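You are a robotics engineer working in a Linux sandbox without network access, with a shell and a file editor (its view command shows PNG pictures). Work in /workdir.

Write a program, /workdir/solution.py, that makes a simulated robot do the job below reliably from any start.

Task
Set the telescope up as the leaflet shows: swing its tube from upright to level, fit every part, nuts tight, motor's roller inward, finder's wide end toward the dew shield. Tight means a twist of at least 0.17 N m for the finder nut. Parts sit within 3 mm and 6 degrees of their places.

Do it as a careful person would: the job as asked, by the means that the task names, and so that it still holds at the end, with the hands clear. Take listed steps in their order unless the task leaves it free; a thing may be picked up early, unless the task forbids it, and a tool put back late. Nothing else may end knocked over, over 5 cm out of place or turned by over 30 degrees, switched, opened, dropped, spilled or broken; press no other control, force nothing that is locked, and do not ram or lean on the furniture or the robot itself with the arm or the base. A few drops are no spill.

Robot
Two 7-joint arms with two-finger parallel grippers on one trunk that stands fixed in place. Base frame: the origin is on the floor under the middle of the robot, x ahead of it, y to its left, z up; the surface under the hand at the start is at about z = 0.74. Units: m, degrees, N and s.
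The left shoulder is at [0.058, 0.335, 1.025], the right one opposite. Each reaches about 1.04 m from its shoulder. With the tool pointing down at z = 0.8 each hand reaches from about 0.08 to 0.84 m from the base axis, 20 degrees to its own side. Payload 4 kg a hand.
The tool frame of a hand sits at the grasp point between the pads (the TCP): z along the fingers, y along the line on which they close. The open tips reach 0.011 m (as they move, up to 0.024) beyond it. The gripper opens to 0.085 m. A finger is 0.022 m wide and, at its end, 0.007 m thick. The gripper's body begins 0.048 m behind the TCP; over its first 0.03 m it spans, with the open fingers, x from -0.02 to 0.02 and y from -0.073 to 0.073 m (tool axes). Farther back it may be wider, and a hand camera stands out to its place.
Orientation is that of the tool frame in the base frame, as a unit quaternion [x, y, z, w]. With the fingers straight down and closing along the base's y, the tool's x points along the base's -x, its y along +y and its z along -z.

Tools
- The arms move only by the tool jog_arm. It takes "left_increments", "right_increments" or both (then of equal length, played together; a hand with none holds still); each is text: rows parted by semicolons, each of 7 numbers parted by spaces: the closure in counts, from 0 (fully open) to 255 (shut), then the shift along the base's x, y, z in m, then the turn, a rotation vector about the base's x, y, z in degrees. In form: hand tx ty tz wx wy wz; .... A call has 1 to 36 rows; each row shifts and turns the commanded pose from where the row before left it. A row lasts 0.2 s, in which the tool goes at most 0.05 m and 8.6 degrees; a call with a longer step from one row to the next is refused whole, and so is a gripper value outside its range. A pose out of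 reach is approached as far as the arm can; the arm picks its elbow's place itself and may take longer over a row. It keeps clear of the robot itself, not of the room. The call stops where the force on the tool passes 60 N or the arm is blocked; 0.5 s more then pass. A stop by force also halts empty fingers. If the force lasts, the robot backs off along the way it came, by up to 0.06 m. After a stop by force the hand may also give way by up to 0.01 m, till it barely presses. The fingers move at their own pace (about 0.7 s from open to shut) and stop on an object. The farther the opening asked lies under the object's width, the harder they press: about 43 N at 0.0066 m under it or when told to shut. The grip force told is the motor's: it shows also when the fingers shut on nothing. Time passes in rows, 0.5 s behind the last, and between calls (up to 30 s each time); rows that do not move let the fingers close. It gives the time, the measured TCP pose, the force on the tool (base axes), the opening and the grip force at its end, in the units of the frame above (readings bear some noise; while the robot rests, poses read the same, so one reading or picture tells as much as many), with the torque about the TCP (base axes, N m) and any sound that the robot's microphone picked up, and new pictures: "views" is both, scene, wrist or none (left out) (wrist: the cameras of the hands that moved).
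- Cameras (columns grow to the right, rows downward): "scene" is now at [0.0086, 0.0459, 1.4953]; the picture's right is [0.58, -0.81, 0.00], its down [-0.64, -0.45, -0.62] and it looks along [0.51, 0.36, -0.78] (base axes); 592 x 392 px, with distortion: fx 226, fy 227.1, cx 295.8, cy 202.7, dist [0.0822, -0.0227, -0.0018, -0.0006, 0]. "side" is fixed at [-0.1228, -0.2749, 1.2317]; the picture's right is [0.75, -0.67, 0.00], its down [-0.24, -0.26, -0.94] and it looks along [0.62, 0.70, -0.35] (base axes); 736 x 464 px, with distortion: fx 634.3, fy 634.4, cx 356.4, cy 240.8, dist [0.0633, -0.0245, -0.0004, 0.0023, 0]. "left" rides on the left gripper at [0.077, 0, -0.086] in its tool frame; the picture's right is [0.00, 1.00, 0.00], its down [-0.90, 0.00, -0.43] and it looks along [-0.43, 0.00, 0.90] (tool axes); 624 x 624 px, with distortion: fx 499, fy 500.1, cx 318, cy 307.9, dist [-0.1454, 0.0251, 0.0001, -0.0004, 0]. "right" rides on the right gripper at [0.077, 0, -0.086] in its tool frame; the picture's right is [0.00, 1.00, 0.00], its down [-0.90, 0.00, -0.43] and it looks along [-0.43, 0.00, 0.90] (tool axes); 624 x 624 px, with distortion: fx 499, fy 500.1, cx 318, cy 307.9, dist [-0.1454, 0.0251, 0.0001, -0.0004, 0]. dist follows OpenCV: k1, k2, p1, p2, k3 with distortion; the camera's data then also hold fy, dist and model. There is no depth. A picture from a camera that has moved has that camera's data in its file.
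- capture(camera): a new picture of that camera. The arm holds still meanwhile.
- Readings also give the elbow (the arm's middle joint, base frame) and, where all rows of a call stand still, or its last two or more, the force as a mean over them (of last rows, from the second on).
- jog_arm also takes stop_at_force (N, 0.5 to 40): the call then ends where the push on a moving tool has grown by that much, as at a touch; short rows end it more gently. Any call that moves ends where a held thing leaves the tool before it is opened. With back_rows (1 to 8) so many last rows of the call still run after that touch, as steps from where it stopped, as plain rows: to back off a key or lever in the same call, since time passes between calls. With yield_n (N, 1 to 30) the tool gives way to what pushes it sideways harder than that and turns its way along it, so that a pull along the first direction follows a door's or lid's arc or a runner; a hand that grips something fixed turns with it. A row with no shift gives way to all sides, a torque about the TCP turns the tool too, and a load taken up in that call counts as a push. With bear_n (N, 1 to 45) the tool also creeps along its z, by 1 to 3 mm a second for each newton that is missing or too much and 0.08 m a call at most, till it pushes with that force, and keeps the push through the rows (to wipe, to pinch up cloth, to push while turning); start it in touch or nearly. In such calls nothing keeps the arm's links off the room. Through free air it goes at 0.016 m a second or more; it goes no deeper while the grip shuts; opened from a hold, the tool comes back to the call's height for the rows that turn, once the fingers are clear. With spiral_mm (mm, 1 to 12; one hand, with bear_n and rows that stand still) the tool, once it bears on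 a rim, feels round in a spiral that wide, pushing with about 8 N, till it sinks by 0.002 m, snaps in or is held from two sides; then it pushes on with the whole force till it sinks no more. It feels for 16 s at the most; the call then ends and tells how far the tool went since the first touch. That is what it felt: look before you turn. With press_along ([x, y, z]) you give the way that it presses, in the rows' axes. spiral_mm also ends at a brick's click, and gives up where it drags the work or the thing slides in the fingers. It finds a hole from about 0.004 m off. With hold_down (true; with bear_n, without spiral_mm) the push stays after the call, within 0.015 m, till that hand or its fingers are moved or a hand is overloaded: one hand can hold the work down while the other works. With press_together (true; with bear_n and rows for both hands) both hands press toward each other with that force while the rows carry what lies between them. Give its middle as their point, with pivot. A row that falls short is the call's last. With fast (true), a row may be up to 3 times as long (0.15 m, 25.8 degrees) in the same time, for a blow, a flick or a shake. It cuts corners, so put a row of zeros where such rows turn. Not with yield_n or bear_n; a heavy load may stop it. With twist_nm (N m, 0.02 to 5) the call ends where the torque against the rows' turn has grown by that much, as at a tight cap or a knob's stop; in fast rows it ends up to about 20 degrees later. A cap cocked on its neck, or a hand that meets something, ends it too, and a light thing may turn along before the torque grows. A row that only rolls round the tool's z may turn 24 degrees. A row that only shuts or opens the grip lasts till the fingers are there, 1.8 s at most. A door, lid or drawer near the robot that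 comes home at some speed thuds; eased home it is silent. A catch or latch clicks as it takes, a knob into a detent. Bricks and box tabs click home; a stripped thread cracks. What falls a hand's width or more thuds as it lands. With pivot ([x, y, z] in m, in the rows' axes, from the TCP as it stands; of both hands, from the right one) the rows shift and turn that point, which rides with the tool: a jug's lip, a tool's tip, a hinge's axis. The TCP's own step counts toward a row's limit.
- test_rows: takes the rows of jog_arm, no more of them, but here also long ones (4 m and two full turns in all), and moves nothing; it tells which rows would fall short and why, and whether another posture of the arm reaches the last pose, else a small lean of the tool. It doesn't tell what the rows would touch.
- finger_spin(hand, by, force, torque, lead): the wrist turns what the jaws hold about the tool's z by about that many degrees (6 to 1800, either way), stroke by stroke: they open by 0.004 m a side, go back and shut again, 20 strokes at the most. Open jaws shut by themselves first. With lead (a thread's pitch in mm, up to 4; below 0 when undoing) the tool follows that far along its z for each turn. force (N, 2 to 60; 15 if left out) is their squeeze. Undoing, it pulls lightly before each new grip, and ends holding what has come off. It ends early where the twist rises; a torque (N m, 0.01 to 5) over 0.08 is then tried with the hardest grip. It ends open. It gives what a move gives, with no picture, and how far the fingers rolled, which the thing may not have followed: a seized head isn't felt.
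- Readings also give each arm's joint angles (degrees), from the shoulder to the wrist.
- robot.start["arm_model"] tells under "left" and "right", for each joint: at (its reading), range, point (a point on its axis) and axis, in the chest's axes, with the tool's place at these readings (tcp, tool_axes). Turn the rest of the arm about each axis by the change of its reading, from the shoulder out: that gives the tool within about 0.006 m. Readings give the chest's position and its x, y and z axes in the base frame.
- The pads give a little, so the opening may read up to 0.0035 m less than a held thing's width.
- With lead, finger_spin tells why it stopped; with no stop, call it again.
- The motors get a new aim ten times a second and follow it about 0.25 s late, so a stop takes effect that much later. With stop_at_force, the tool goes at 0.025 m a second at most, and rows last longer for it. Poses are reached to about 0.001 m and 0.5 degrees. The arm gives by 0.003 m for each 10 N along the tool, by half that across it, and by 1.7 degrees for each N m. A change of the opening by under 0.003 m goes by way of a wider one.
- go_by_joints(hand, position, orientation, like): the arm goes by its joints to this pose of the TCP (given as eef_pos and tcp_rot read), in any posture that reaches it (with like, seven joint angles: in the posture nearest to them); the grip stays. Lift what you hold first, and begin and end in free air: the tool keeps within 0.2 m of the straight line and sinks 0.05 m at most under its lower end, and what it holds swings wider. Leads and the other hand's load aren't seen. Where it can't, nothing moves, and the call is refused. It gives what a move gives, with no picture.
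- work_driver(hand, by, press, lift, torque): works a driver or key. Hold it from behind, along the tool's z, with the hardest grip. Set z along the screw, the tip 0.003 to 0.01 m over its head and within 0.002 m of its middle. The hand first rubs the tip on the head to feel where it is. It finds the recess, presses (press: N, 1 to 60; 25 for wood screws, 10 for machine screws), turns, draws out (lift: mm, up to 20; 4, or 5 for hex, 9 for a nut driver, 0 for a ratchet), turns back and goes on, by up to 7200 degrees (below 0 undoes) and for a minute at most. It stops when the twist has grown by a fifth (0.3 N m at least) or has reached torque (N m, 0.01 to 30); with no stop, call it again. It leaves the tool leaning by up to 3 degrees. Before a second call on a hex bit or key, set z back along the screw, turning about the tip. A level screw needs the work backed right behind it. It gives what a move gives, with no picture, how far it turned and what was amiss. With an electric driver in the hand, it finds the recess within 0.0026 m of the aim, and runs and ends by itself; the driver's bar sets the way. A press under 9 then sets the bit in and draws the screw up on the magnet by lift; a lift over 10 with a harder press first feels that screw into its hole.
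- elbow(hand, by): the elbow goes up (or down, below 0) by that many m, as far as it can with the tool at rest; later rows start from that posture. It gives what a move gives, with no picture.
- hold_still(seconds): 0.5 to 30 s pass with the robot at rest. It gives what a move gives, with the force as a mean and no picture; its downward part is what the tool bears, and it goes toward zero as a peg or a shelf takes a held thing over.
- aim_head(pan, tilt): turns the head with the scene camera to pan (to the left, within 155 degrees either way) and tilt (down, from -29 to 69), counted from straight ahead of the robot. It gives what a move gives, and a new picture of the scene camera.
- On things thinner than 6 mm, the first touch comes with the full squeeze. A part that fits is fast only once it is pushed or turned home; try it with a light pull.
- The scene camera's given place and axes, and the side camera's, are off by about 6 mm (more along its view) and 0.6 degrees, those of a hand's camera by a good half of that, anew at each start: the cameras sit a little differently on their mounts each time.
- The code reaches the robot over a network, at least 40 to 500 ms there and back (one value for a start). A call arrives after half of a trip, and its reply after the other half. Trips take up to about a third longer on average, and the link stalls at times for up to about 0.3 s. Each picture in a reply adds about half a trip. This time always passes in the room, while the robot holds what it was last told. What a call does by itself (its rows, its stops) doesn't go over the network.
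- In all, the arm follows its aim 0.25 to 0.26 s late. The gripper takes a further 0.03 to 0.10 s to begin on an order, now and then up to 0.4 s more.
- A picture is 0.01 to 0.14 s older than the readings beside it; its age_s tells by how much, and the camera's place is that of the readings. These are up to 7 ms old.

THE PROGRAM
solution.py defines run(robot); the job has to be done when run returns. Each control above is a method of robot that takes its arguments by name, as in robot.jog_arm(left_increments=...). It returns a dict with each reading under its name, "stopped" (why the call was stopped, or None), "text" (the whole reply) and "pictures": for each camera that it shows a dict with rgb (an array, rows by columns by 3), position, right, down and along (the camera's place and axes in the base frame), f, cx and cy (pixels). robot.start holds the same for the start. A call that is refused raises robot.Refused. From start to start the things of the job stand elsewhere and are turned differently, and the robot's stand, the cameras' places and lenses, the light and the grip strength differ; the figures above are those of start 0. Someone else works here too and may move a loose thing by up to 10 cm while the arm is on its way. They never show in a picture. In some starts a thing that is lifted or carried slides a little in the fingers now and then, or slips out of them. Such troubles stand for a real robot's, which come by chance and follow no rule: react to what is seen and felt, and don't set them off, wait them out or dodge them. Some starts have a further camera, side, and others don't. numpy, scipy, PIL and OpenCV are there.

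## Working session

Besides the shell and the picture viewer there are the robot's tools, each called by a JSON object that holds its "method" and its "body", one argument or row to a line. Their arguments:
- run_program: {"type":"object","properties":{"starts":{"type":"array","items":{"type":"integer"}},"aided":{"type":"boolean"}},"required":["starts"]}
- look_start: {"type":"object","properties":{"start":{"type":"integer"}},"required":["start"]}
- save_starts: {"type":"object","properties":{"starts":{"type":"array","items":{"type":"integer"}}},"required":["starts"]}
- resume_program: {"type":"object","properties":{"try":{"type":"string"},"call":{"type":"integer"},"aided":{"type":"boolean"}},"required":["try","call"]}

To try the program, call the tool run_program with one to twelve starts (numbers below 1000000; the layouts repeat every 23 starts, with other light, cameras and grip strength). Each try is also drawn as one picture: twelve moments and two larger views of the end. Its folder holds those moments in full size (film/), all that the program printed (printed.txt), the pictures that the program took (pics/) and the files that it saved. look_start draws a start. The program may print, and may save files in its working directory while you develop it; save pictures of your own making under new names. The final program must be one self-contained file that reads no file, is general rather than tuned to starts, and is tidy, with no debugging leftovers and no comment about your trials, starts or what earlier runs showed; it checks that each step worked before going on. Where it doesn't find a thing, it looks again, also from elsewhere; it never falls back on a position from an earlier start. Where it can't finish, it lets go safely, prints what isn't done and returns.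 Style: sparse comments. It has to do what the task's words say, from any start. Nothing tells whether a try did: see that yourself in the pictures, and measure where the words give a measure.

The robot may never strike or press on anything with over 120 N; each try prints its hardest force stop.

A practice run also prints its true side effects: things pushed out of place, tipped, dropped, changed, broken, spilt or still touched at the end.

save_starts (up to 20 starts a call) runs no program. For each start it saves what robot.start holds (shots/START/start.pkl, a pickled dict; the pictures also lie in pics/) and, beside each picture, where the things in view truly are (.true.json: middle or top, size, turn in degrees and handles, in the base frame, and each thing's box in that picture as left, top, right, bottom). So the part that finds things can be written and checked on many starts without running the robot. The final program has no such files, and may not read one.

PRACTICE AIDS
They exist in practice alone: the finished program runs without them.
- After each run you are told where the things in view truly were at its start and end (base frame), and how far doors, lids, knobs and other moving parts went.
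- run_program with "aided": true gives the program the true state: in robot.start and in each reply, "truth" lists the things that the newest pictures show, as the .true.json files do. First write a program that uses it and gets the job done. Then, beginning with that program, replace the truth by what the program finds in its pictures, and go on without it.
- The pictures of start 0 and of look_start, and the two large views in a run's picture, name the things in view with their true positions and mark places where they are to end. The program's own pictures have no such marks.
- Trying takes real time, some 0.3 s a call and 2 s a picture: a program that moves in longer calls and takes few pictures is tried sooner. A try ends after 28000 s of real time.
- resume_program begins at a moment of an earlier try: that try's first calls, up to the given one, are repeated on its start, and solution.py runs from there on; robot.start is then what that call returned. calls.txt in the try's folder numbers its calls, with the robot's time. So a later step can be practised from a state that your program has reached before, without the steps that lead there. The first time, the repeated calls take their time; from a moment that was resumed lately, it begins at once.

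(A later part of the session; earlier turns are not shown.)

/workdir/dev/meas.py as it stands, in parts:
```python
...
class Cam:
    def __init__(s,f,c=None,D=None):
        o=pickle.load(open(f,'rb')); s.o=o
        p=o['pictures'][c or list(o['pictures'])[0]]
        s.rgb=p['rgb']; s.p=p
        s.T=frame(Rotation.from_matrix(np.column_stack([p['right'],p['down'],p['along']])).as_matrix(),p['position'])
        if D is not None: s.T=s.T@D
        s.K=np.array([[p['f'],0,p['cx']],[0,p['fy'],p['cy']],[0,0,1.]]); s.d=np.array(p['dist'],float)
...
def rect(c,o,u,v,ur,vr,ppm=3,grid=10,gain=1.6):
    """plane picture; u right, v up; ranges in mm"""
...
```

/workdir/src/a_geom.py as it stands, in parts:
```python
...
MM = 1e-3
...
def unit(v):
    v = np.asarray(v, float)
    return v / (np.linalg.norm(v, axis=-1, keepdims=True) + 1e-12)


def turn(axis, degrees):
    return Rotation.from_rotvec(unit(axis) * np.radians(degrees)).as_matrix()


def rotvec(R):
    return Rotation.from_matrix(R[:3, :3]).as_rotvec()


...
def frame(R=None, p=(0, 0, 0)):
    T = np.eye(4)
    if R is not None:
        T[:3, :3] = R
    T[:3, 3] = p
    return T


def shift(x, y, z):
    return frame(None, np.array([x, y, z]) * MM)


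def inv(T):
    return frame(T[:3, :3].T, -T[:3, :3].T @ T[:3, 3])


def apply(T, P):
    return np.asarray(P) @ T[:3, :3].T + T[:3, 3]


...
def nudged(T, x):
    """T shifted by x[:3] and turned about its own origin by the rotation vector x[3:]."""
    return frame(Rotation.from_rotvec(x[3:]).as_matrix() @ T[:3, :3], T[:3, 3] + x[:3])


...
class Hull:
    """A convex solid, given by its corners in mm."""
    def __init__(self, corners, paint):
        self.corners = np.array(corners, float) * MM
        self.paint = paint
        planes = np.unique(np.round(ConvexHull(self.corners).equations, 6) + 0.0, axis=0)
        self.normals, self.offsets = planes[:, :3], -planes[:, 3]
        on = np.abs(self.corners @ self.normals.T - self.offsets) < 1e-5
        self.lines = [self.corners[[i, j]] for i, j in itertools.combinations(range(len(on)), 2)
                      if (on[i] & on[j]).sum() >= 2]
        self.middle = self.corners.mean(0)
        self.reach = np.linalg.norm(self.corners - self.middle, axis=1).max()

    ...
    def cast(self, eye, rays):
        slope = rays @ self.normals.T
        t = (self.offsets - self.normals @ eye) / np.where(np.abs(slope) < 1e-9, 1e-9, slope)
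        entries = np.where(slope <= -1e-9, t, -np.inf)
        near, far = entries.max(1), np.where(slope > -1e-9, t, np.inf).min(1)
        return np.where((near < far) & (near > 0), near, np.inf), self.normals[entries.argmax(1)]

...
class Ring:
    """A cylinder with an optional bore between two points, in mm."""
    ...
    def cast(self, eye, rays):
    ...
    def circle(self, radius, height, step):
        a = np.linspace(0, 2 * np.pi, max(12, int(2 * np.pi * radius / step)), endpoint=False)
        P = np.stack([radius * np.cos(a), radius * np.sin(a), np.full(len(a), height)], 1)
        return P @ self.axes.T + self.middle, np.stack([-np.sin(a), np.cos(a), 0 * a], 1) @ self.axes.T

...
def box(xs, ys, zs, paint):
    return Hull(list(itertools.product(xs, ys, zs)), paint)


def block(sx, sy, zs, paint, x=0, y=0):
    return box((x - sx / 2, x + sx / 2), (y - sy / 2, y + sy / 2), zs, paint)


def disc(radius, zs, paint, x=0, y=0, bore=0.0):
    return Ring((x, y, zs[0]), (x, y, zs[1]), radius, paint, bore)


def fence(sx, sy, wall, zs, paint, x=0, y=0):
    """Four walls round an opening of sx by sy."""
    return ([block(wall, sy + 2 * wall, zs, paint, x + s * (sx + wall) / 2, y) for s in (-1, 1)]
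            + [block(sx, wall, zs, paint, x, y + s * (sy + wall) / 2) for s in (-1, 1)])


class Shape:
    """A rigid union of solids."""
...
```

View /tmp/a.png

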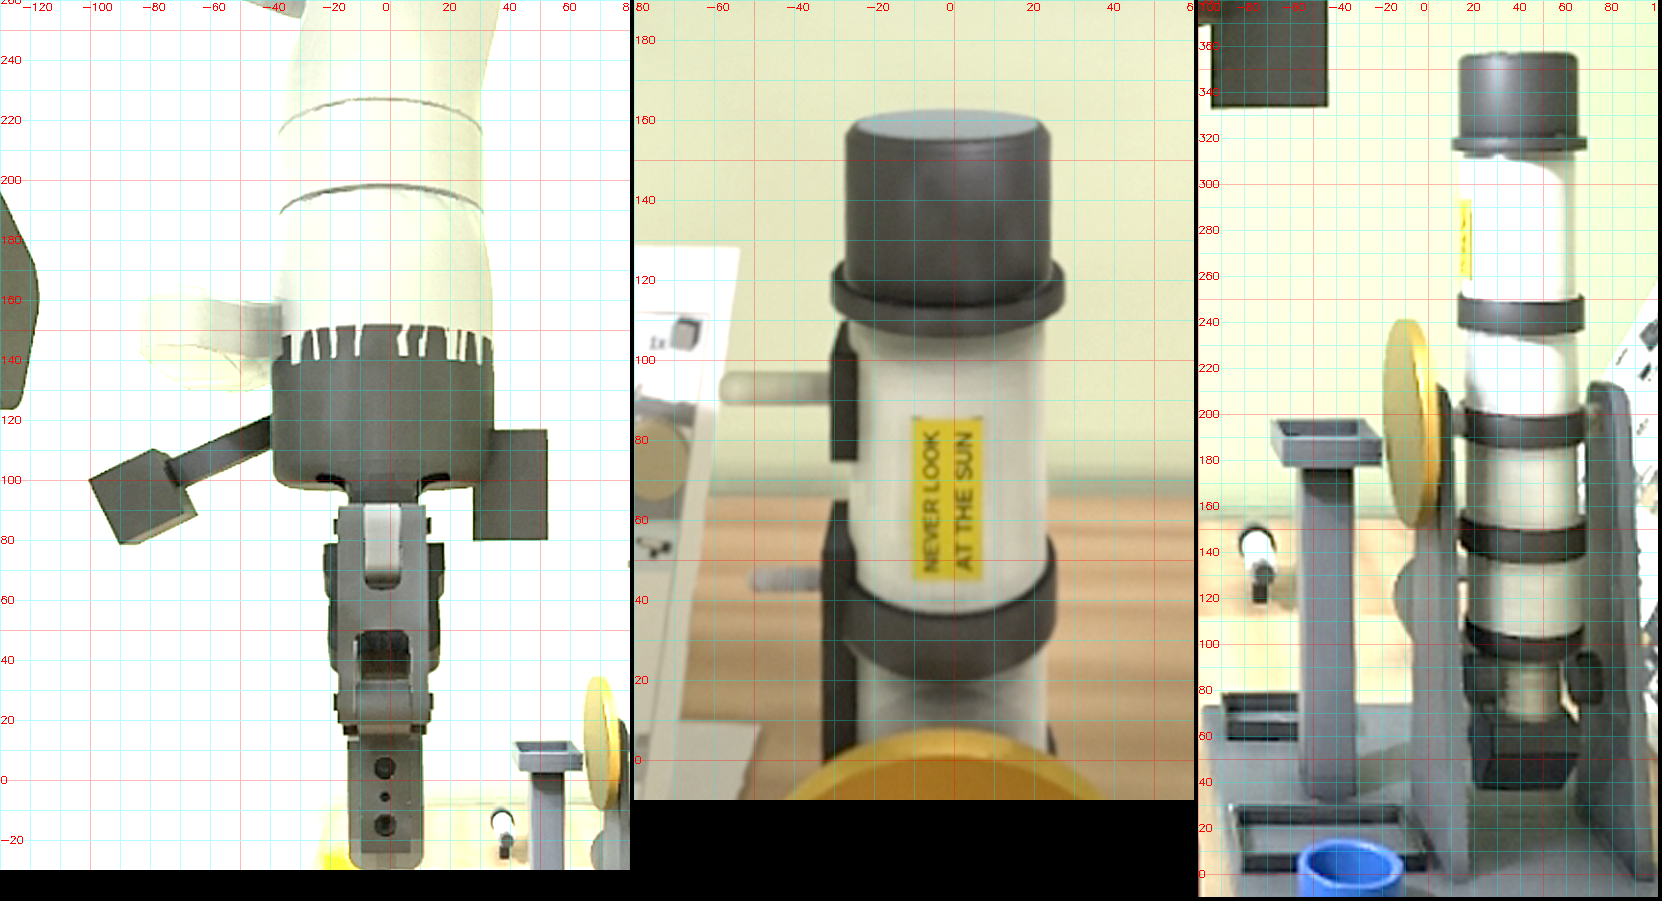

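```bash
cd /workdir; cat > src/c_view.py <<'E'


# ---------------------------------------------------------------- pictures and edge fitting

class Mount:
    """Where a camera really sits, relative to the place that its pictures give."""

    def __init__(self):
        self.pose = np.eye(4)


class View:
    def __init__(self, picture, mount, tool=None, width=None):
        axes = np.column_stack([picture['right'], picture['down'], picture['along']])
        self.given = frame(Rotation.from_matrix(axes).as_matrix(), picture['position'])
        self.mount, self.tool, self.width = mount, tool, width
        self.f = np.array([picture['f'], picture.get('fy', picture['f'])])
        self.centre = np.array([picture['cx'], picture['cy']])
        self.dist = np.array(picture.get('dist', np.zeros(5)), float)
        self.rgb = np.asarray(picture['rgb'])[..., :3]
        self.size = np.array(self.rgb.shape[1::-1])
        image = cv2.GaussianBlur(self.rgb.astype(np.float32), (0, 0), 0.7)
        self.tone = np.sqrt(image * np.float32(120 / max(np.median(image[..., 1]), 30)) + 12)
        self.fingers = [(hand_shape(width), tool)] if tool is not None else []

    @property
    def pose(self):
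        return self.given @ self.mount.pose

    @property
    def eye(self):
        return self.pose[:3, 3]

    def warp(self, q):
        k1, k2, p1, p2, k3 = self.dist
        x, y = q[..., 0], q[..., 1]
        r = np.minimum(x * x + y * y, 2.5)
        g = 1 + r * (k1 + r * (k2 + r * k3))
        return np.stack([x * g + 2 * p1 * x * y + p2 * (r + 2 * x * x),
                         y * g + p1 * (r + 2 * y * y) + 2 * p2 * x * y], -1)

    def project(self, P):
        Q = apply(inv(self.pose), P)
        return self.warp(Q[..., :2] / np.maximum(Q[..., 2:], 1e-4)) * self.f + self.centre

    def rays(self, uv):
        goal = (np.asarray(uv, float) - self.centre) / self.f
        q = goal.copy()
        for _ in range(8):
            q += goal - self.warp(q)
        return unit(np.concatenate([q, np.ones_like(q[..., :1])], -1)) @ self.pose[:3, :3].T

    def inside(self, uv, margin=3):
        return ((uv > margin) & (uv < self.size - 1 - margin)).all(-1)

    def on_level(self, uv, z):
        d = self.rays(uv)
        return self.eye + d * ((z - self.eye[2]) / np.minimum(d[..., 2], -1e-3))[..., None]

    def sees(self, P, blockers, slack=1.5 * MM):
        """Which points lie in the picture with none of the (shape, pose) blockers before them."""
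        seen = self.inside(self.project(P))
        for shape, T in list(blockers) + self.fingers:
            to = P[seen] - self.eye
            if len(to):
                seen[seen] = shape.cast(T, self.eye, unit(to))[0] > np.linalg.norm(to, axis=1) - slack
        return seen


def lookup(image, uv):
    flat = uv.reshape(-1, uv.shape[-2], 2).astype(np.float32)
    out = cv2.remap(image, flat[..., 0], flat[..., 1], cv2.INTER_LINEAR, borderMode=cv2.BORDER_REPLICATE)
    return out.reshape(uv.shape[:-1] + image.shape[2:])


class Outline:
    """The visible edges of a shape in one view, each with the picture's edges found across it."""

    def __init__(self, view, shape, T, blockers, span, step=None):
        self.view = view
        distance = np.linalg.norm(apply(T, shape.middle) - view.eye)
        step = step or max(3 * distance / view.f[0], shape.reach / 60)
        eye = apply(inv(T), view.eye)
        edges = [e for s in shape.solids for e in s.edges(eye, step)]
        local, tangent = np.vstack([e[0] for e in edges]), np.vstack([e[1] for e in edges])
        keep = np.flatnonzero(view.sees(apply(T, local), [(shape, T)], 0.3 * MM))
        keep = keep[view.sees(apply(T, local[keep]), blockers, 3 * MM)]
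        uv = view.project(apply(T, local[keep]))
        along = unit(view.project(apply(T, local[keep] + 1e-4 * tangent[keep])) - uv)
        across = along[:, ::-1] * [1, -1]
        (da, ia, na), (db, ib, nb) = [shape.cast(T, view.eye, view.rays(uv + s * across)) for s in (-0.8, 0.8)]
        paints = np.array([s.paint for s in shape.solids] + [''])
        apart = np.abs(np.minimum(da, 9) - np.minimum(db, 9)) > 5 * MM
        trust = np.where(paints[ia] != paints[ib], 1.0, 0.35 * (apart | ((na * nb).sum(1) < 0.8)))
        real = trust > 0
        self.index, self.local, self.trust = keep[real], local[keep][real], trust[real]
        self.uv, self.across = uv[real], across[real]
        self.peaks, self.strength = self.scan(along[real], span)

    def scan(self, along, span):
        if not len(along):
            return np.zeros((0, 1)), np.zeros((0, 1))
        steps = np.arange(-span - 2, span + 3)
        line = self.uv[:, None] + steps[:, None] * self.across[:, None]
        tone = sum(lookup(self.view.tone, line + s * along[:, None]) for s in (-1.3, 0, 1.3)) / 3
        change = (tone[:, 2:] - tone[:, :-2]) / 2
        grey = change.mean(2, keepdims=True)
        g = np.sqrt(grey[..., 0] ** 2 + 3 * ((change - grey) ** 2).mean(2))
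        left, mid, right = g[:, :-2], g[:, 1:-1], g[:, 2:]
        peaks = steps[2:-2] + 0.5 * (left - right) / np.minimum(left - 2 * mid + right, -1e-6)
        strength = np.where((mid > left) & (mid >= right), mid ** 2 / (mid ** 2 + 0.22 ** 2), 0)
        return np.where(strength > 0, peaks, 0), strength * np.sqrt(mid / (mid.max(1, keepdims=True) + 1e-6))

    def offset(self, P):
        return ((self.view.project(P) - self.uv) * self.across).sum(1)

    def match(self, T, sigma):
        """Per sample: the pixels to the likely edge, and how sure that match is."""
        gap = self.peaks - self.offset(apply(T, self.local))[:, None]
        like = self.strength * np.exp(-0.5 * (gap / sigma) ** 2)
        total = like.sum(1)
        return (like * gap).sum(1) / (total + 1e-9), total / (total + 0.25)

    def slopes(self, T):
        """Pixels across each edge per metre that its point moves."""
        P = apply(T, self.local)
        here = self.offset(P)
        return P, np.stack([self.offset(P + 1e-5 * e) - here for e in np.eye(3)], 1) / 1e-5

    def support(self, T, sigma=1.2):
        gap = self.peaks - self.offset(apply(T, self.local))[:, None]
        return (self.strength * np.exp(-0.5 * (gap / sigma) ** 2)).max(1)
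E
cat > src/b_model.py <<'E'


# ---------------------------------------------------------------- models, in mm

def finger_tip(width):
    """How far the finger tips reach beyond the TCP at this opening, in m."""
    return np.sqrt(0.0575 ** 2 - (width / 2 - 0.0057) ** 2) - 0.0332


def prism(half, outline, paint):
    return Hull([(x, y, z) for x in (-half, half) for y, z in outline], paint)


def pad_solids(width):
    w, t = width / 2 / MM, finger_tip(width) / MM
    return [prism(11, [(s * w, t), (s * (w + 7), t), (s * (w + 12), t - 22), (s * (w + 12), t - 37.5),
                       (s * w, t - 37.5)], 'pad') for s in (-1, 1)]


def hand_shape(width):
    w, t = width / 2 / MM, finger_tip(width) / MM
    knuckle = (68 - 0.2 * (42.5 - w), -88 + 0.55 * (42.5 - w))
    solids = pad_solids(width)
    for s in (-1, 1):
        solids += [
            prism(14, [(s * y, z) for y, z in ((w + 1, t - 37), (w + 14, t - 33), (w + 31, t - 47), (w + 31, t - 58),
                                               (w + 1, t - 52))], 'hand'),
            prism(19.5, [(s * y, z) for y, z in ((w + 1, t - 43), (w + 12, t - 39), (w + 31, t - 52), knuckle,
                                                 (30, -92), (6, -78))], 'hand')]
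    return Shape(solids + [box((-20, 20), (-35, 35), (-97, -62), 'hand')])
E
cat > dev/calib.py <<'E'
"""parametric model fitting (dev)"""
import sys,pickle,glob
import numpy as np,cv2
exec(''.join(open(f'/workdir/src/{n}').read() for n in ('a_geom.py','b_model.py','c_view.py')))
NOM=frame(np.array([[0,1,0],[-0.9022,0,-0.4313],[-0.4313,0,0.9022]]).T,[0.077,0,-0.086])
def load(f,mount,width=0.085,cam='left'):
    p=pickle.load(open(f,'rb'))['pictures'][cam]
    v=View(p,mount); v.tool=v.given@inv(NOM); v.width=width; v.fingers=[(hand_shape(width),v.tool)]; v.name=f
    return v
def draw(v,items,scale=2,crop=None,gain=1.5,blockers=None,dots=False):
    im=cv2.resize((255*np.clip(v.rgb[...,::-1]/255.*gain,0,1)**0.75).astype('uint8'),None,fx=scale,fy=scale,interpolation=cv2.INTER_CUBIC)
    U=[]
    for sh,T in items:
        o=Outline(v,sh,T,[i for i in (blockers or items) if i[0] is not sh],3)
        s=o.support(T) if len(o.uv) else []
        for u,k in zip(o.uv,s):
            cv2.circle(im,tuple(np.round(((u+0.5)*scale-0.5)*16).astype(int)),12,(0,255,0) if k>0.35 else (255,0,255),-1,cv2.LINE_AA,4)
        U.append(o.uv)
    if crop is True:
        U=np.vstack(U); crop=(*np.maximum(U.min(0)-12,0).astype(int),*(U.max(0)+12).astype(int))
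    if crop: im=im[int(crop[1]*scale):int(crop[3]*scale),int(crop[0]*scale):int(crop[2]*scale)]
    return cv2.rotate(im,cv2.ROTATE_180)
def show(ims,cols=None,out='/tmp/a.png'):
    cols=cols or len(ims); rows=[]
    for i in range(0,len(ims),cols):
        r=ims[i:i+cols]; H=max(x.shape[0] for x in r)
        rows.append(np.hstack([cv2.copyMakeBorder(x,0,H-x.shape[0],0,4,0) for x in r]))
    W=max(r.shape[1] for r in rows)
    cv2.imwrite(out,np.vstack([cv2.copyMakeBorder(r,0,4,0,W-r.shape[1],0) for r in rows]))
def pfit(build,P,free,views,mounts=(),sigmas=(6,4,3,2,1.5,1.2,1,1),step=1.937e-3,prior=5.0):
    """build(P,view)-> list of (shape,T); free: names; mounts: list of Mount to free"""
    P=dict(P); P0=dict(P); n=len(free)+6*len(mounts)
    def pts(items,v,idx):
        out=[]
        for (sh,T),i in zip(items,idx):
            eye=apply(inv(T),v.eye)
            out.append(apply(T,np.vstack([e[0] for s in sh.solids for e in s.edges(eye,step)])[i]))
        return out
    for sg in sigmas:
        base=build(P); pert=[build({**P,k:P[k]+0.002}) for k in free]
        Js=[];gs=[]
        for v in views:
            items=base(v)
            os=[Outline(v,sh,T,[i for i in items if i[0] is not sh],int(2.5*sg+2),step) for sh,T in items]
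            idx=[o.index for o in os]
            dP=[pts(b(v),v,idx) for b in pert]
            for j,(o,(sh,T)) in enumerate(zip(os,items)):
                if not len(o.uv): continue
                W,S=o.slopes(T); J=np.zeros((len(W),n))
                for k in range(len(free)): J[:,k]=((dP[k][j]-W)*S).sum(1)/0.002
                if v.mount in mounts:
                    m=len(free)+6*list(mounts).index(v.mount); R=v.given[:3,:3]
                    J[:,m:m+3]=-S@R*1e-3; J[:,m+3:m+6]=-np.cross(W-v.eye,S)@R*np.radians(1)
                J[np.abs(J)>300]=0
                Js.append(J); gs.append((o.peaks,o.strength,o.trust))
        J=np.vstack(Js); pk=np.vstack([g[0] for g in gs]); st=np.vstack([g[1] for g in gs]); tr=np.concatenate([g[2] for g in gs])
        x=np.zeros(n); pw=np.r_[np.full(len(free),1/prior**2),np.full(6*len(mounts),1/25.)]
        x0=np.r_[[P0[k]-P[k] for k in free],np.zeros(6*len(mounts))]
        for it in range(12):
            gap=pk-(J@x)[:,None]; like=st*np.exp(-0.5*(gap/sg)**2); tot=like.sum(1)
            r=(like*gap).sum(1)/(tot+1e-9); w=tr*tot/(tot+0.25)/sg**2/6
            H=(J*w[:,None]).T@J+np.diag(pw)
            x+=np.linalg.solve(H,(J*w[:,None]).T@r+pw*(x0-x))
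        for k,name in enumerate(free): P[name]+=x[k]
        for i,m in enumerate(mounts):
            y=x[len(free)+6*i:][:6]; m.pose=nudged(m.pose,np.r_[y[:3]*1e-3,np.radians(y[3:])])
    sd=np.sqrt(np.diag(np.linalg.inv(H)))
    print(' '.join(f'{k}={P[k]:.2f}({s:.2f})' for k,s in zip(free,sd)))
    for m in mounts: print('mount',np.round(m.pose[:3,3]*1e3,2),np.round(np.degrees(rotvec(m.pose)),3))
    print('rms',np.sqrt((w*r*r).sum()/w.sum()),'support',like.max(1).mean())
    return P
E
cd dev; python3 -c "
from meas import *
g=Cam('../runs/005_start0/v02.pkl')
a=rect(g,[0.55,0.46,0.761],-Y,X,(-170,170),(-100,20),4,gain=1.8)
g=Cam('../runs/005_start0/v04.pkl')
b=rect(g,[0.55,0.46,0.944],-Y,X,(-90,-10),(-80,0),5,gain=1.8)
g=Cam('../runs/006_start0/v05.pkl')
c=rect(g,[0.59,0.46+0.03,0.949],-X,Z,(-60,60),(-190,-80),4,gain=2.5)
g=Cam('../runs/005_start0/v00.pkl')
d=rect(g,[0.55,0.46,0.749],-Y,Z,(-60,60),(0,120),3.5,gain=2.5)
show([a,np.zeros((1,1,3),'uint8'),np.zeros((1,1,3),'uint8'),b,c,d],3)"
```

```text
(no output)
```

View /tmp/a.png

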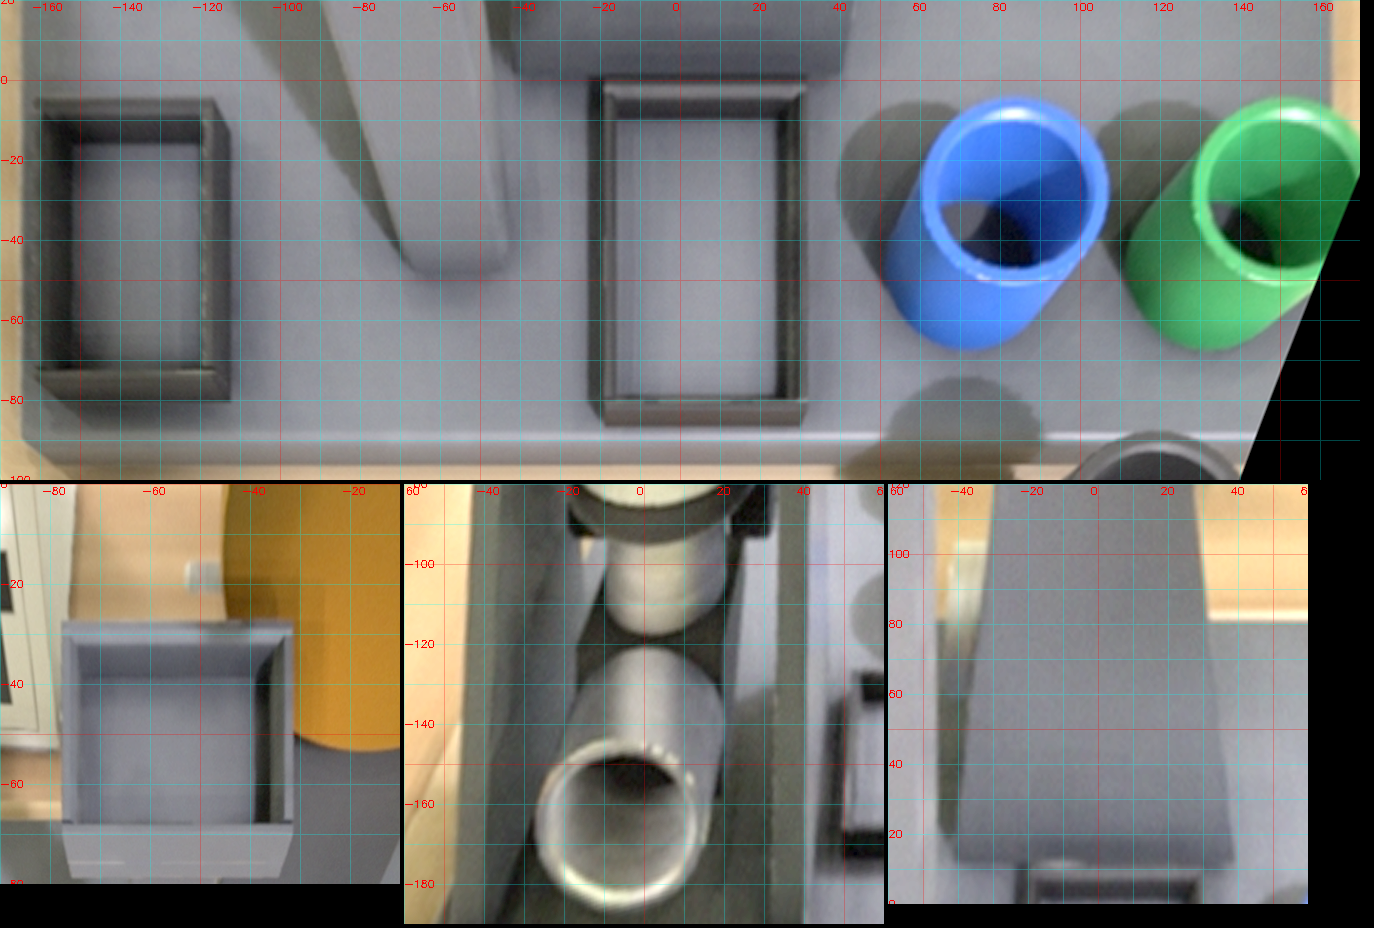

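```bash
cd /workdir/dev; cat > fit_stand.py <<'E'
from calib import *
P=dict(bz=12,bx=90,by=160,cx=-45,cyb=-70,cyg=-130,cr=20,cb=16.6,ch=39,kx=-45,ky=-3,ksx=72,ksy=42,kw=3.5,kh=20,tx=-45,ty=135,tsx=60,tsy=36,th=22,
 px=-40,py=56,ps=24,mx=-40,my=56,msx=37,msy=43,mw=3,m0=174,m1=179,m2=189,u0=1,u1=9,ub=40,ut=16,wr=45,w0=-48,w1=-42,
 tr=23,cellr=26,c0=120,c1=158,fr=30,f0=115,pegy=95,pegr=4,pegh=58,padh=31,pads=13,padx=11,sy=46,sr=3,sh=50,railh=31,rail=58,railx=10,
 rr=26,ry=45,rw=7,t0=95,dy=138,dr=19,db=16.4,d0=18,d1=46,e0=96,e1=104,dtr=14,p0=120,p1=156,ph=18,sx=0,sy0=0,syaw=0)
def stand(P):
    p=type('p',(),P)
    S=[block(2*p.bx,2*p.by,(0,p.bz),'slate'),disc(p.cr,(p.bz,p.ch),'blue',p.cx,p.cyb,p.cb),disc(p.cr,(p.bz,p.ch),'green',p.cx,p.cyg,p.cb)]
    S+=fence(p.ksx,p.ksy,p.kw,(p.bz,p.kh),'black',p.kx,p.ky)+fence(p.tsx,p.tsy,p.kw,(p.bz,p.th),'black',p.tx,p.ty)
    S+=[block(p.ps,p.ps,(p.bz,p.m0),'slate',p.px,p.py),block(p.msx+2*p.mw,p.msy+2*p.mw,(p.m0,p.m1),'slate',p.mx,p.my)]+fence(p.msx,p.msy,p.mw,(p.m1,p.m2),'slate',p.mx,p.my)
    for xs in ((p.u0,p.u1),(80-p.u1,80-p.u0)):
        S.append(Hull([(x,s*y,z) for x in xs for s in (-1,1) for y,z in ((p.ub,p.bz),(p.ut,204),(8,215))],'slate'))
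    return Shape(S)
def tube(P):
    p=type('p',(),P)
    ry=lambda a,b,r,c:Ring((0,a,0),(0,b,0),r,c)
    S=[ry(p.t0,-p.f0,p.tr,'white'),ry(-p.f0,-p.c0,p.fr,'black'),ry(-p.c0,-p.c1,p.cellr,'black'),Ring((p.w0,0,0),(p.w1,0,0),p.wr,'brass')]
    S+=[ry(y-p.rw,y+p.rw,p.rr,'black') for y in (-p.ry,p.ry)]+[ry(-7,7,p.rr,'black')]
    S+=[block(2*p.railx,2*p.rail,(20,p.railh),'black'),block(2*p.padx,2*p.pads,(20,p.padh),'black',0,-p.pegy),disc(p.pegr,(p.padh,p.pegh),'steel',0,-p.pegy)]
    S+=[disc(p.sr,(p.railh,p.sh),'steel',0,s*p.sy) for s in (-1,1)]
    S+=[ry(p.t0,p.e1,25,'black'),ry(p.e1,p.p0,p.dtr,'steel'),Hull([(x,y,z) for x in (-19,19) for y,z in ((p.p0,p.ph),(p.p1,p.ph),(p.p1,8),(p.p0+10,-18),(p.p0,-18))],'black'),disc(p.dr,(p.ph,p.d1),'steel',0,p.dy,p.db)]
    return Shape(S)
def build(P,tilt=-90):
    T=frame(turn(Z,P['syaw']),[0.55+P['sx']*MM,0.46+P['sy0']*MM,0.749]); s=stand(P); t=tube(P)
    return lambda v:[(s,T),(t,T@shift(40,0,200)@frame(turn(X,getattr(v,'tilt',tilt))))]
if __name__=='__main__':
    m=Mount()
    V=[load(f'../runs/005_start0/v0{i}.pkl',m) for i in range(5)]+[load(f'../runs/006_start0/v0{i}.pkl',m) for i in range(7)]
    P=pfit(build,P,['ch','cr','bz','wr','w0','w1','c1'],V,[m],sigmas=(8,6,4,3,2))
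    P=pfit(build,P,[k for k in P if k not in ('bx','by','sx','sy0','syaw','d0','e0')],V,[m],sigmas=(5,4,3,2,1.5,1.2,1))
    pickle.dump((P,m.pose),open('stand.pkl','wb'))
    show([draw(V[i],build(P)(V[i]),1.3) for i in (2,4,9,10)],2)
E
time python3 fit_stand.py
```

```text
ch=38.15(0.24) cr=19.34(0.13) bz=16.16(0.14) wr=44.64(0.11) w0=-52.27(0.16) w1=-52.25(0.23) c1=159.66(0.26)
mount [-0.95 -0.49  1.75] [-0.41  -0.032 -0.057]
rms 1.3828140412264909 support 0.48728036456356166Traceback (most recent call last):
  File "/workdir/dev/fit_stand.py", line 30, in <module>
    P=pfit(build,P,[k for k in P if k not in ('bx','by','sx','sy0','syaw','d0','e0')],V,[m],sigmas=(5,4,3,2,1.5,1.2,1))
  File "/workdir/dev/calib.py", line 46, in pfit
    dP=[pts(b(v),v,idx) for b in pert]
        ~~~^^^^^^^^^^^^
  File "/workdir/dev/calib.py", line 37, in pts
    out.append(apply(T,np.vstack([e[0] for s in sh.solids for e in s.edges(eye,step)])[i]))
                       ~~~~~~~~~~~~~~~~~~~~~~~~~~~~~~~~~~~~~~~~~~~~~~~~~~~~~~~~~~~~~~~^^^
IndexError: index 4708 is out of bounds for axis 0 with size 4692

real	0m33.736s
user	0m33.991s
sys	0m0.358s
```

```bash
cd /workdir/dev; python3 - <<'E'
s=open('../src/a_geom.py').read()
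s=s.replace("""        planes = np.unique(np.round(ConvexHull(self.corners).equations, 6) + 0.0, axis=0)
        self.normals, self.offsets = planes[:, :3], -planes[:, 3]
        on = np.abs(self.corners @ self.normals.T - self.offsets) < 1e-5
""","""        planes = ConvexHull(self.corners).equations
        planes = planes[~np.tril(np.abs(planes[:, None] - planes).max(2) < 1e-6, -1).any(1)]
        self.normals, self.offsets = planes[:, :3], -planes[:, 3]
        on = np.abs(self.corners @ self.normals.T - self.offsets) < 1e-7
""")
open('../src/a_geom.py','w').write(s)
s=open('calib.py').read()
s=s.replace("import sys,pickle,glob","import os; os.environ['OMP_NUM_THREADS']=os.environ['OPENBLAS_NUM_THREADS']='1'\nimport sys,pickle,glob")
s=s.replace("""    def pts(items,v,idx):
        out=[]
        for (sh,T),i in zip(items,idx):
            eye=apply(inv(T),v.eye)
            out.append(apply(T,np.vstack([e[0] for s in sh.solids for e in s.edges(eye,step)])[i]))
        return out
""","""    def key(s): return s.corners.tobytes() if isinstance(s,Hull) else (s.middle.tobytes(),s.half,s.radius,s.bore)
    def pts(items,v,idx,items0,cache):
        out=[]
        for j,((sh,T),i,(sh0,T0)) in enumerate(zip(items,idx,items0)):
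            eye=apply(inv(T0),v.eye)
            if j not in cache: cache[j]=[np.vstack([e[0] for e in s.edges(eye,step)]) for s in sh0.solids]
            L=[]
            for s,s0,b in zip(sh.solids,sh0.solids,cache[j]):
                if key(s)!=key(s0):
                    c=np.vstack([e[0] for e in s.edges(eye,step)])
                    if c.shape==b.shape: b=c
                L.append(b)
            out.append(apply(T,np.vstack(L)[i]))
        return out
""").replace("dP=[pts(b(v),v,idx) for b in pert]","cache={}; dP=[pts(b(v),v,idx,items,cache) for b in pert]")
open('calib.py','w').write(s)
s=open('fit_stand.py').read()
s=s.replace("['ch','cr','bz','wr','w0','w1','c1']","['ch','cr','bz','wr','w0','c1']").replace("w0=-48,w1=-42","w0=-52,w1=-46").replace("bz=12,","bz=14,").replace("'d0','e0')","'d0','e0','w1')")
open('fit_stand.py','w').write(s)
E
rm -f /tmp/a.png; time python3 fit_stand.py
```

```text
ch=38.30(0.24) cr=19.34(0.13) bz=16.47(0.14) wr=44.68(0.13) w0=-52.25(0.20) c1=159.81(0.26)
mount [-1.02 -0.74  1.51] [-0.47  -0.022 -0.067]
rms 1.3862994473021584 support 0.4875449767534579
bz=15.74(0.09) cx=-48.46(0.08) cyb=-70.19(0.10) cyg=-128.25(0.10) cr=19.86(0.06) cb=16.89(0.10) ch=41.64(0.16) kx=-44.70(0.39) ky=-3.11(0.27) ksx=69.37(0.71) ksy=40.78(0.55) kw=0.12(0.09) kh=15.26(0.91) tx=-43.49(0.09) ty=132.12(0.07) tsx=67.95(0.17) tsy=50.26(0.15) th=20.17(0.13) px=-38.62(0.10) py=52.66(0.08) ps=23.26(0.10) mx=-37.44(0.09) my=52.88(0.08) msx=39.83(1.13) msy=45.99(1.15) mw=1.82(0.57) m0=173.49(0.17) m1=186.25(0.12) m2=186.26(0.16) u0=-1.69(0.09) u1=5.52(0.10) ub=39.71(0.14) ut=19.00(0.18) wr=44.54(0.07) w0=-52.29(0.11) tr=24.00(0.08) cellr=25.03(0.12) c0=117.75(0.15) c1=159.50(0.15) fr=28.72(0.15) f0=117.77(0.17) pegy=94.70(0.16) pegr=3.87(0.17) pegh=55.25(0.46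) padh=27.72(0.23) pads=12.57(0.24) padx=11.57(0.36) sy=47.93(0.16) sr=2.95(0.12) sh=48.84(0.23) railh=29.86(0.13) rail=61.54(0.25) railx=11.60(0.15) rr=26.24(0.09) ry=47.97(0.10) rw=7.58(0.10) t0=96.56(0.17) dy=145.14(0.20) dr=19.67(0.13) db=16.10(0.24) d1=44.87(0.17) e1=96.29(0.22) dtr=15.64(0.22) p0=127.23(0.29) p1=165.47(0.57) ph=21.07(0.36)
mount [-1.2   0.68  2.66] [-0.192 -0.07   0.009]
rms 0.7681478453721713 support 0.5315728053425111
real	0m19.283s
user	0m18.743s
sys	0m0.262s
```

View /tmp/a.png

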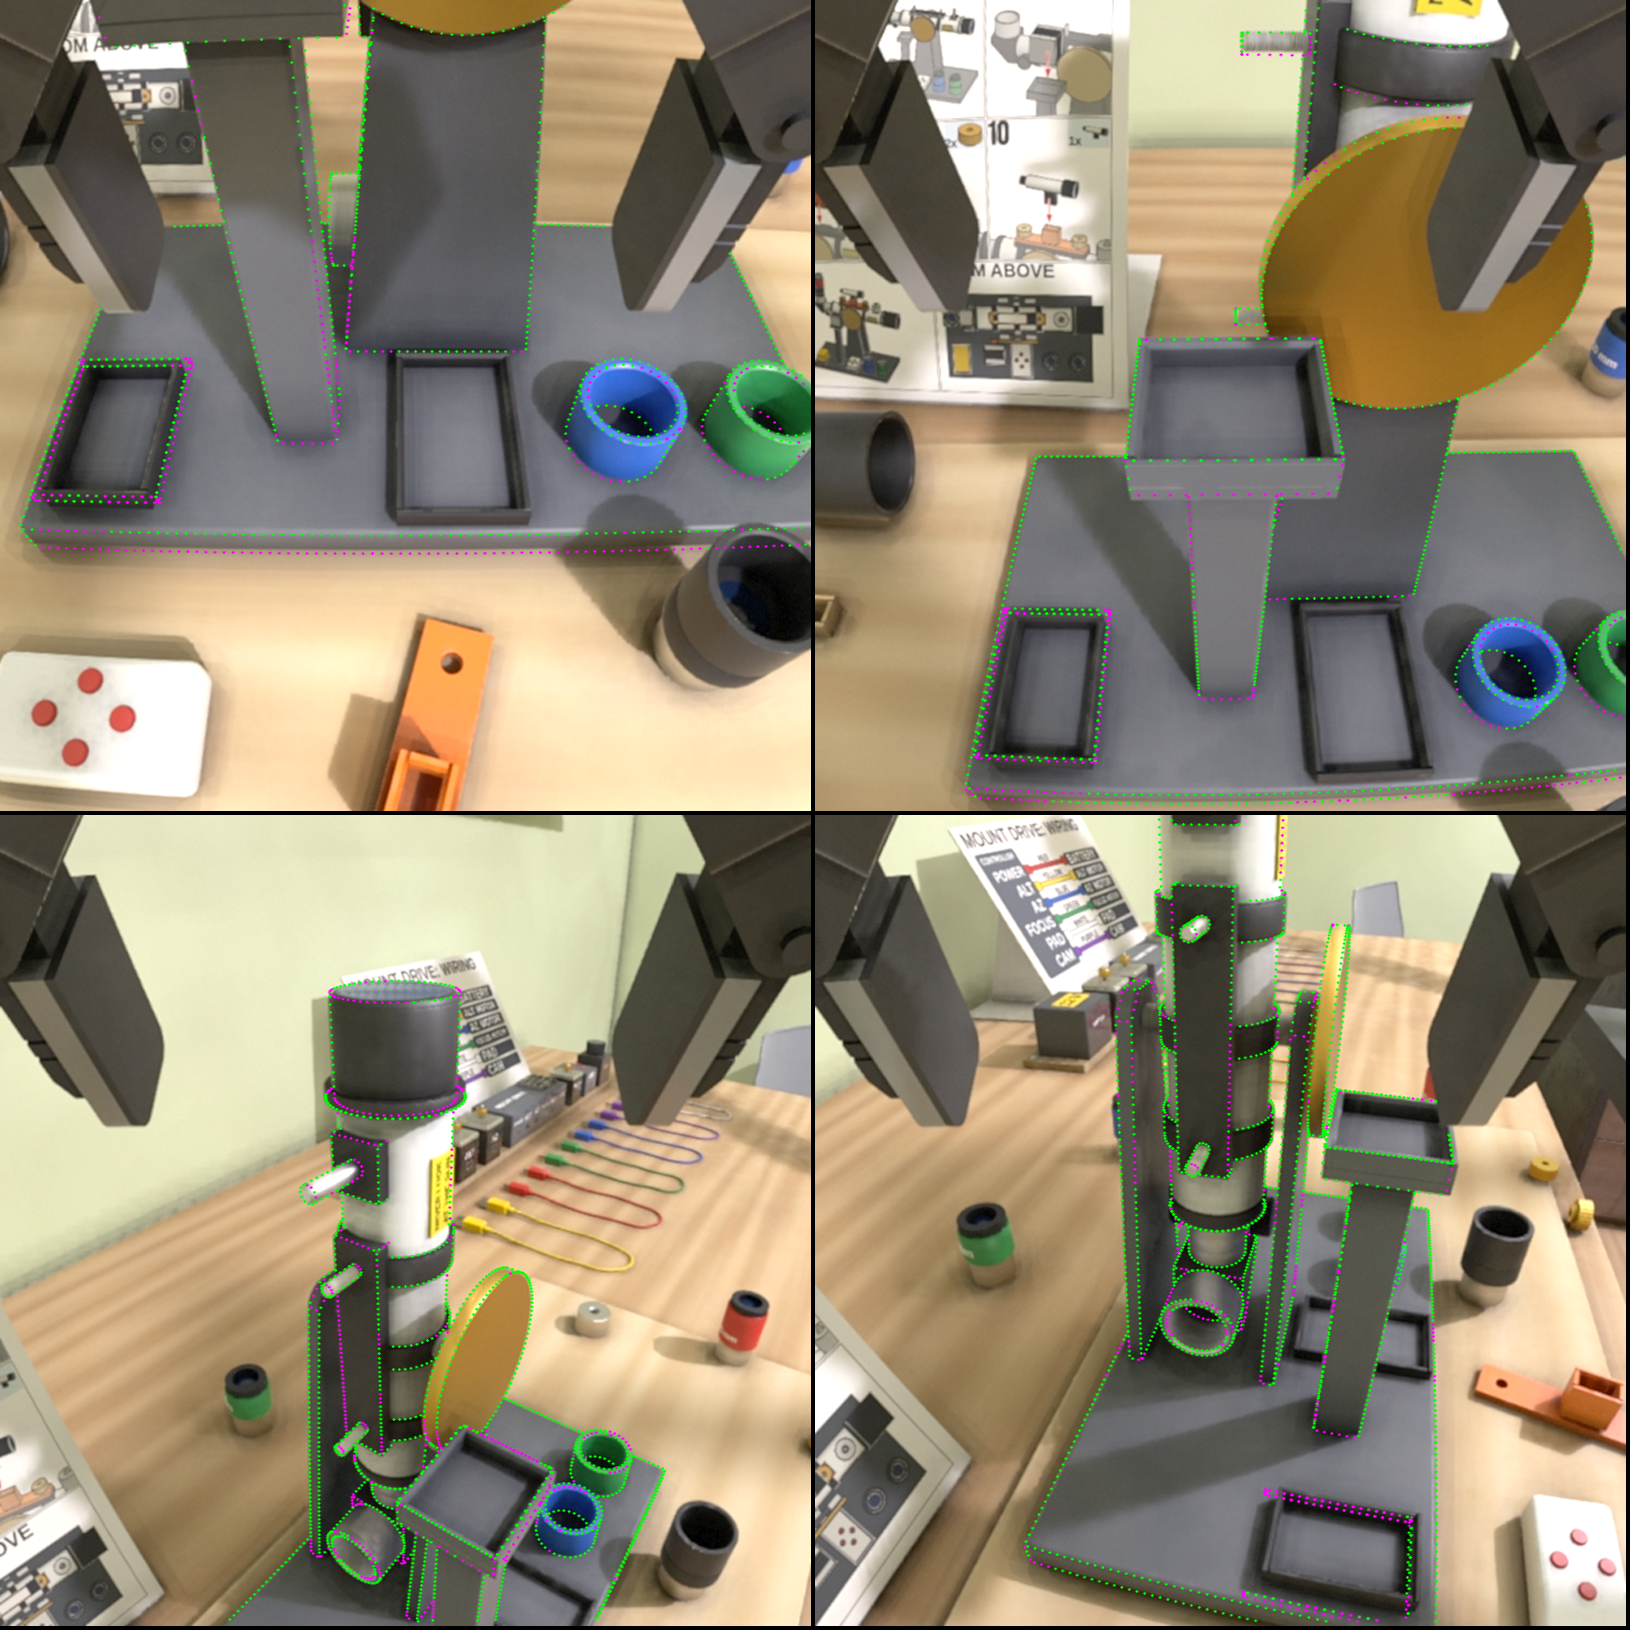

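```bash
cd /workdir/dev; cat > fit2.py <<'E'
from fit_stand import *
import fit_stand
P,mp=pickle.load(open('stand.pkl','rb'))
P.update(bz=16,kx=-48,ky=-3,ksx=72,ksy=42,kw=3,kh=24,tx=-48,ty=132,tsx=60,tsy=36,th=26,msx=37,msy=43,mw=3,m0=173,m1=177,m2=186,f0=114.5,c0=120,fr=29,e1=102,t0=95,cb=16.4,w1=-46)
m=Mount(); m.pose=mp
V=[load(f'../runs/005_start0/v0{i}.pkl',m) for i in range(5)]+[load(f'../runs/006_start0/v0{i}.pkl',m) for i in range(7)]
P=pfit(build,P,'kx ky kh tx ty th mx my cx cyb cyg ch'.split(),V,[m],sigmas=(3,2,1.5,1.2))
P=pfit(build,P,[k for k in P if k not in ('bx','by','sx','sy0','syaw','d0','e0','kw','mw')],V,[m],sigmas=(1.2,1,0.8,0.8,0.8))
pickle.dump((P,m.pose),open('stand2.pkl','wb'))
ims=[draw(V[2],build(P)(V[2]),2,(0,220,624,400)),draw(V[4],build(P)(V[4]),2.5,(200,220,400,400))]
pads=Shape(pad_solids(0.085)); v=V[1]; v.fingers=[]
ims.append(draw(v,[(pads,v.tool)],2,(0,370,624,600))); v=load('../runs/006_start0/f_100.pkl',m,0.0524); v.fingers=[]
ims.append(draw(v,[(hand_shape(0.0524),v.tool)],1,(0,330,624,624)))
show(ims,2)
E
time python3 fit2.py
```

```text
kx=-47.93(0.10) ky=-4.23(0.07) kh=23.12(0.15) tx=-47.64(0.11) ty=128.83(0.08) th=25.61(0.16) mx=-37.50(0.12) my=52.86(0.11) cx=-48.39(0.10) cyb=-70.18(0.11) cyg=-128.22(0.12) ch=41.19(0.16)
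mount [-1.22  0.56  2.85] [-0.217 -0.065  0.024]
rms 0.8582446697288778 support 0.5473764528680433
bz=16.23(0.08) cx=-48.15(0.07) cyb=-70.10(0.08) cyg=-128.08(0.09) cr=19.89(0.05) cb=16.85(0.08) ch=41.92(0.13) kx=-47.38(0.07) ky=-4.17(0.06) ksx=72.22(0.12) ksy=43.13(0.10) kh=22.60(0.13) tx=-47.16(0.09) ty=128.54(0.06) tsx=59.97(0.15) tsy=35.25(0.11) th=25.83(0.13) px=-38.37(0.08) py=52.57(0.07) ps=23.23(0.08) mx=-38.31(0.09) my=52.68(0.07) msx=39.20(0.16) msy=43.81(0.14) m0=174.38(0.14) m1=178.17(0.28) m2=186.16(0.12) u0=-1.61(0.07) u1=5.57(0.08) ub=39.75(0.11) ut=18.90(0.14) wr=44.51(0.06) w0=-51.93(0.09) w1=-45.86(0.11) tr=23.96(0.07) cellr=25.09(0.10) c0=123.71(0.15) c1=159.67(0.13) fr=28.38(0.14) f0=115.19(0.21) pegy=94.98(0.13) pegr=3.90(0.13) pegh=55.03(0.38) padh=27.57(0.19) pads=12.70(0.20) padx=11.55(0.30) sy=47.98(0.13) sr=2.96(0.10) sh=48.84(0.20) railh=29.80(0.10) rail=61.51(0.21) railx=11.52(0.13) rr=26.15(0.08) ry=48.04(0.09) rw=7.45(0.09) t0=96.14(0.19) dy=144.87(0.16) dr=19.63(0.10) db=15.90(0.20) d1=44.72(0.14) e1=96.15(0.19) dtr=15.33(0.20) p0=126.95(0.25) p1=165.49(0.49) ph=20.91(0.30)
mount [-1.34  1.23  3.2 ] [-0.158 -0.046  0.006]
rms 0.6809994758681852 support 0.4709248564112979
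real	0m14.913s
user	0m14.402s
sys	0m0.250s
```

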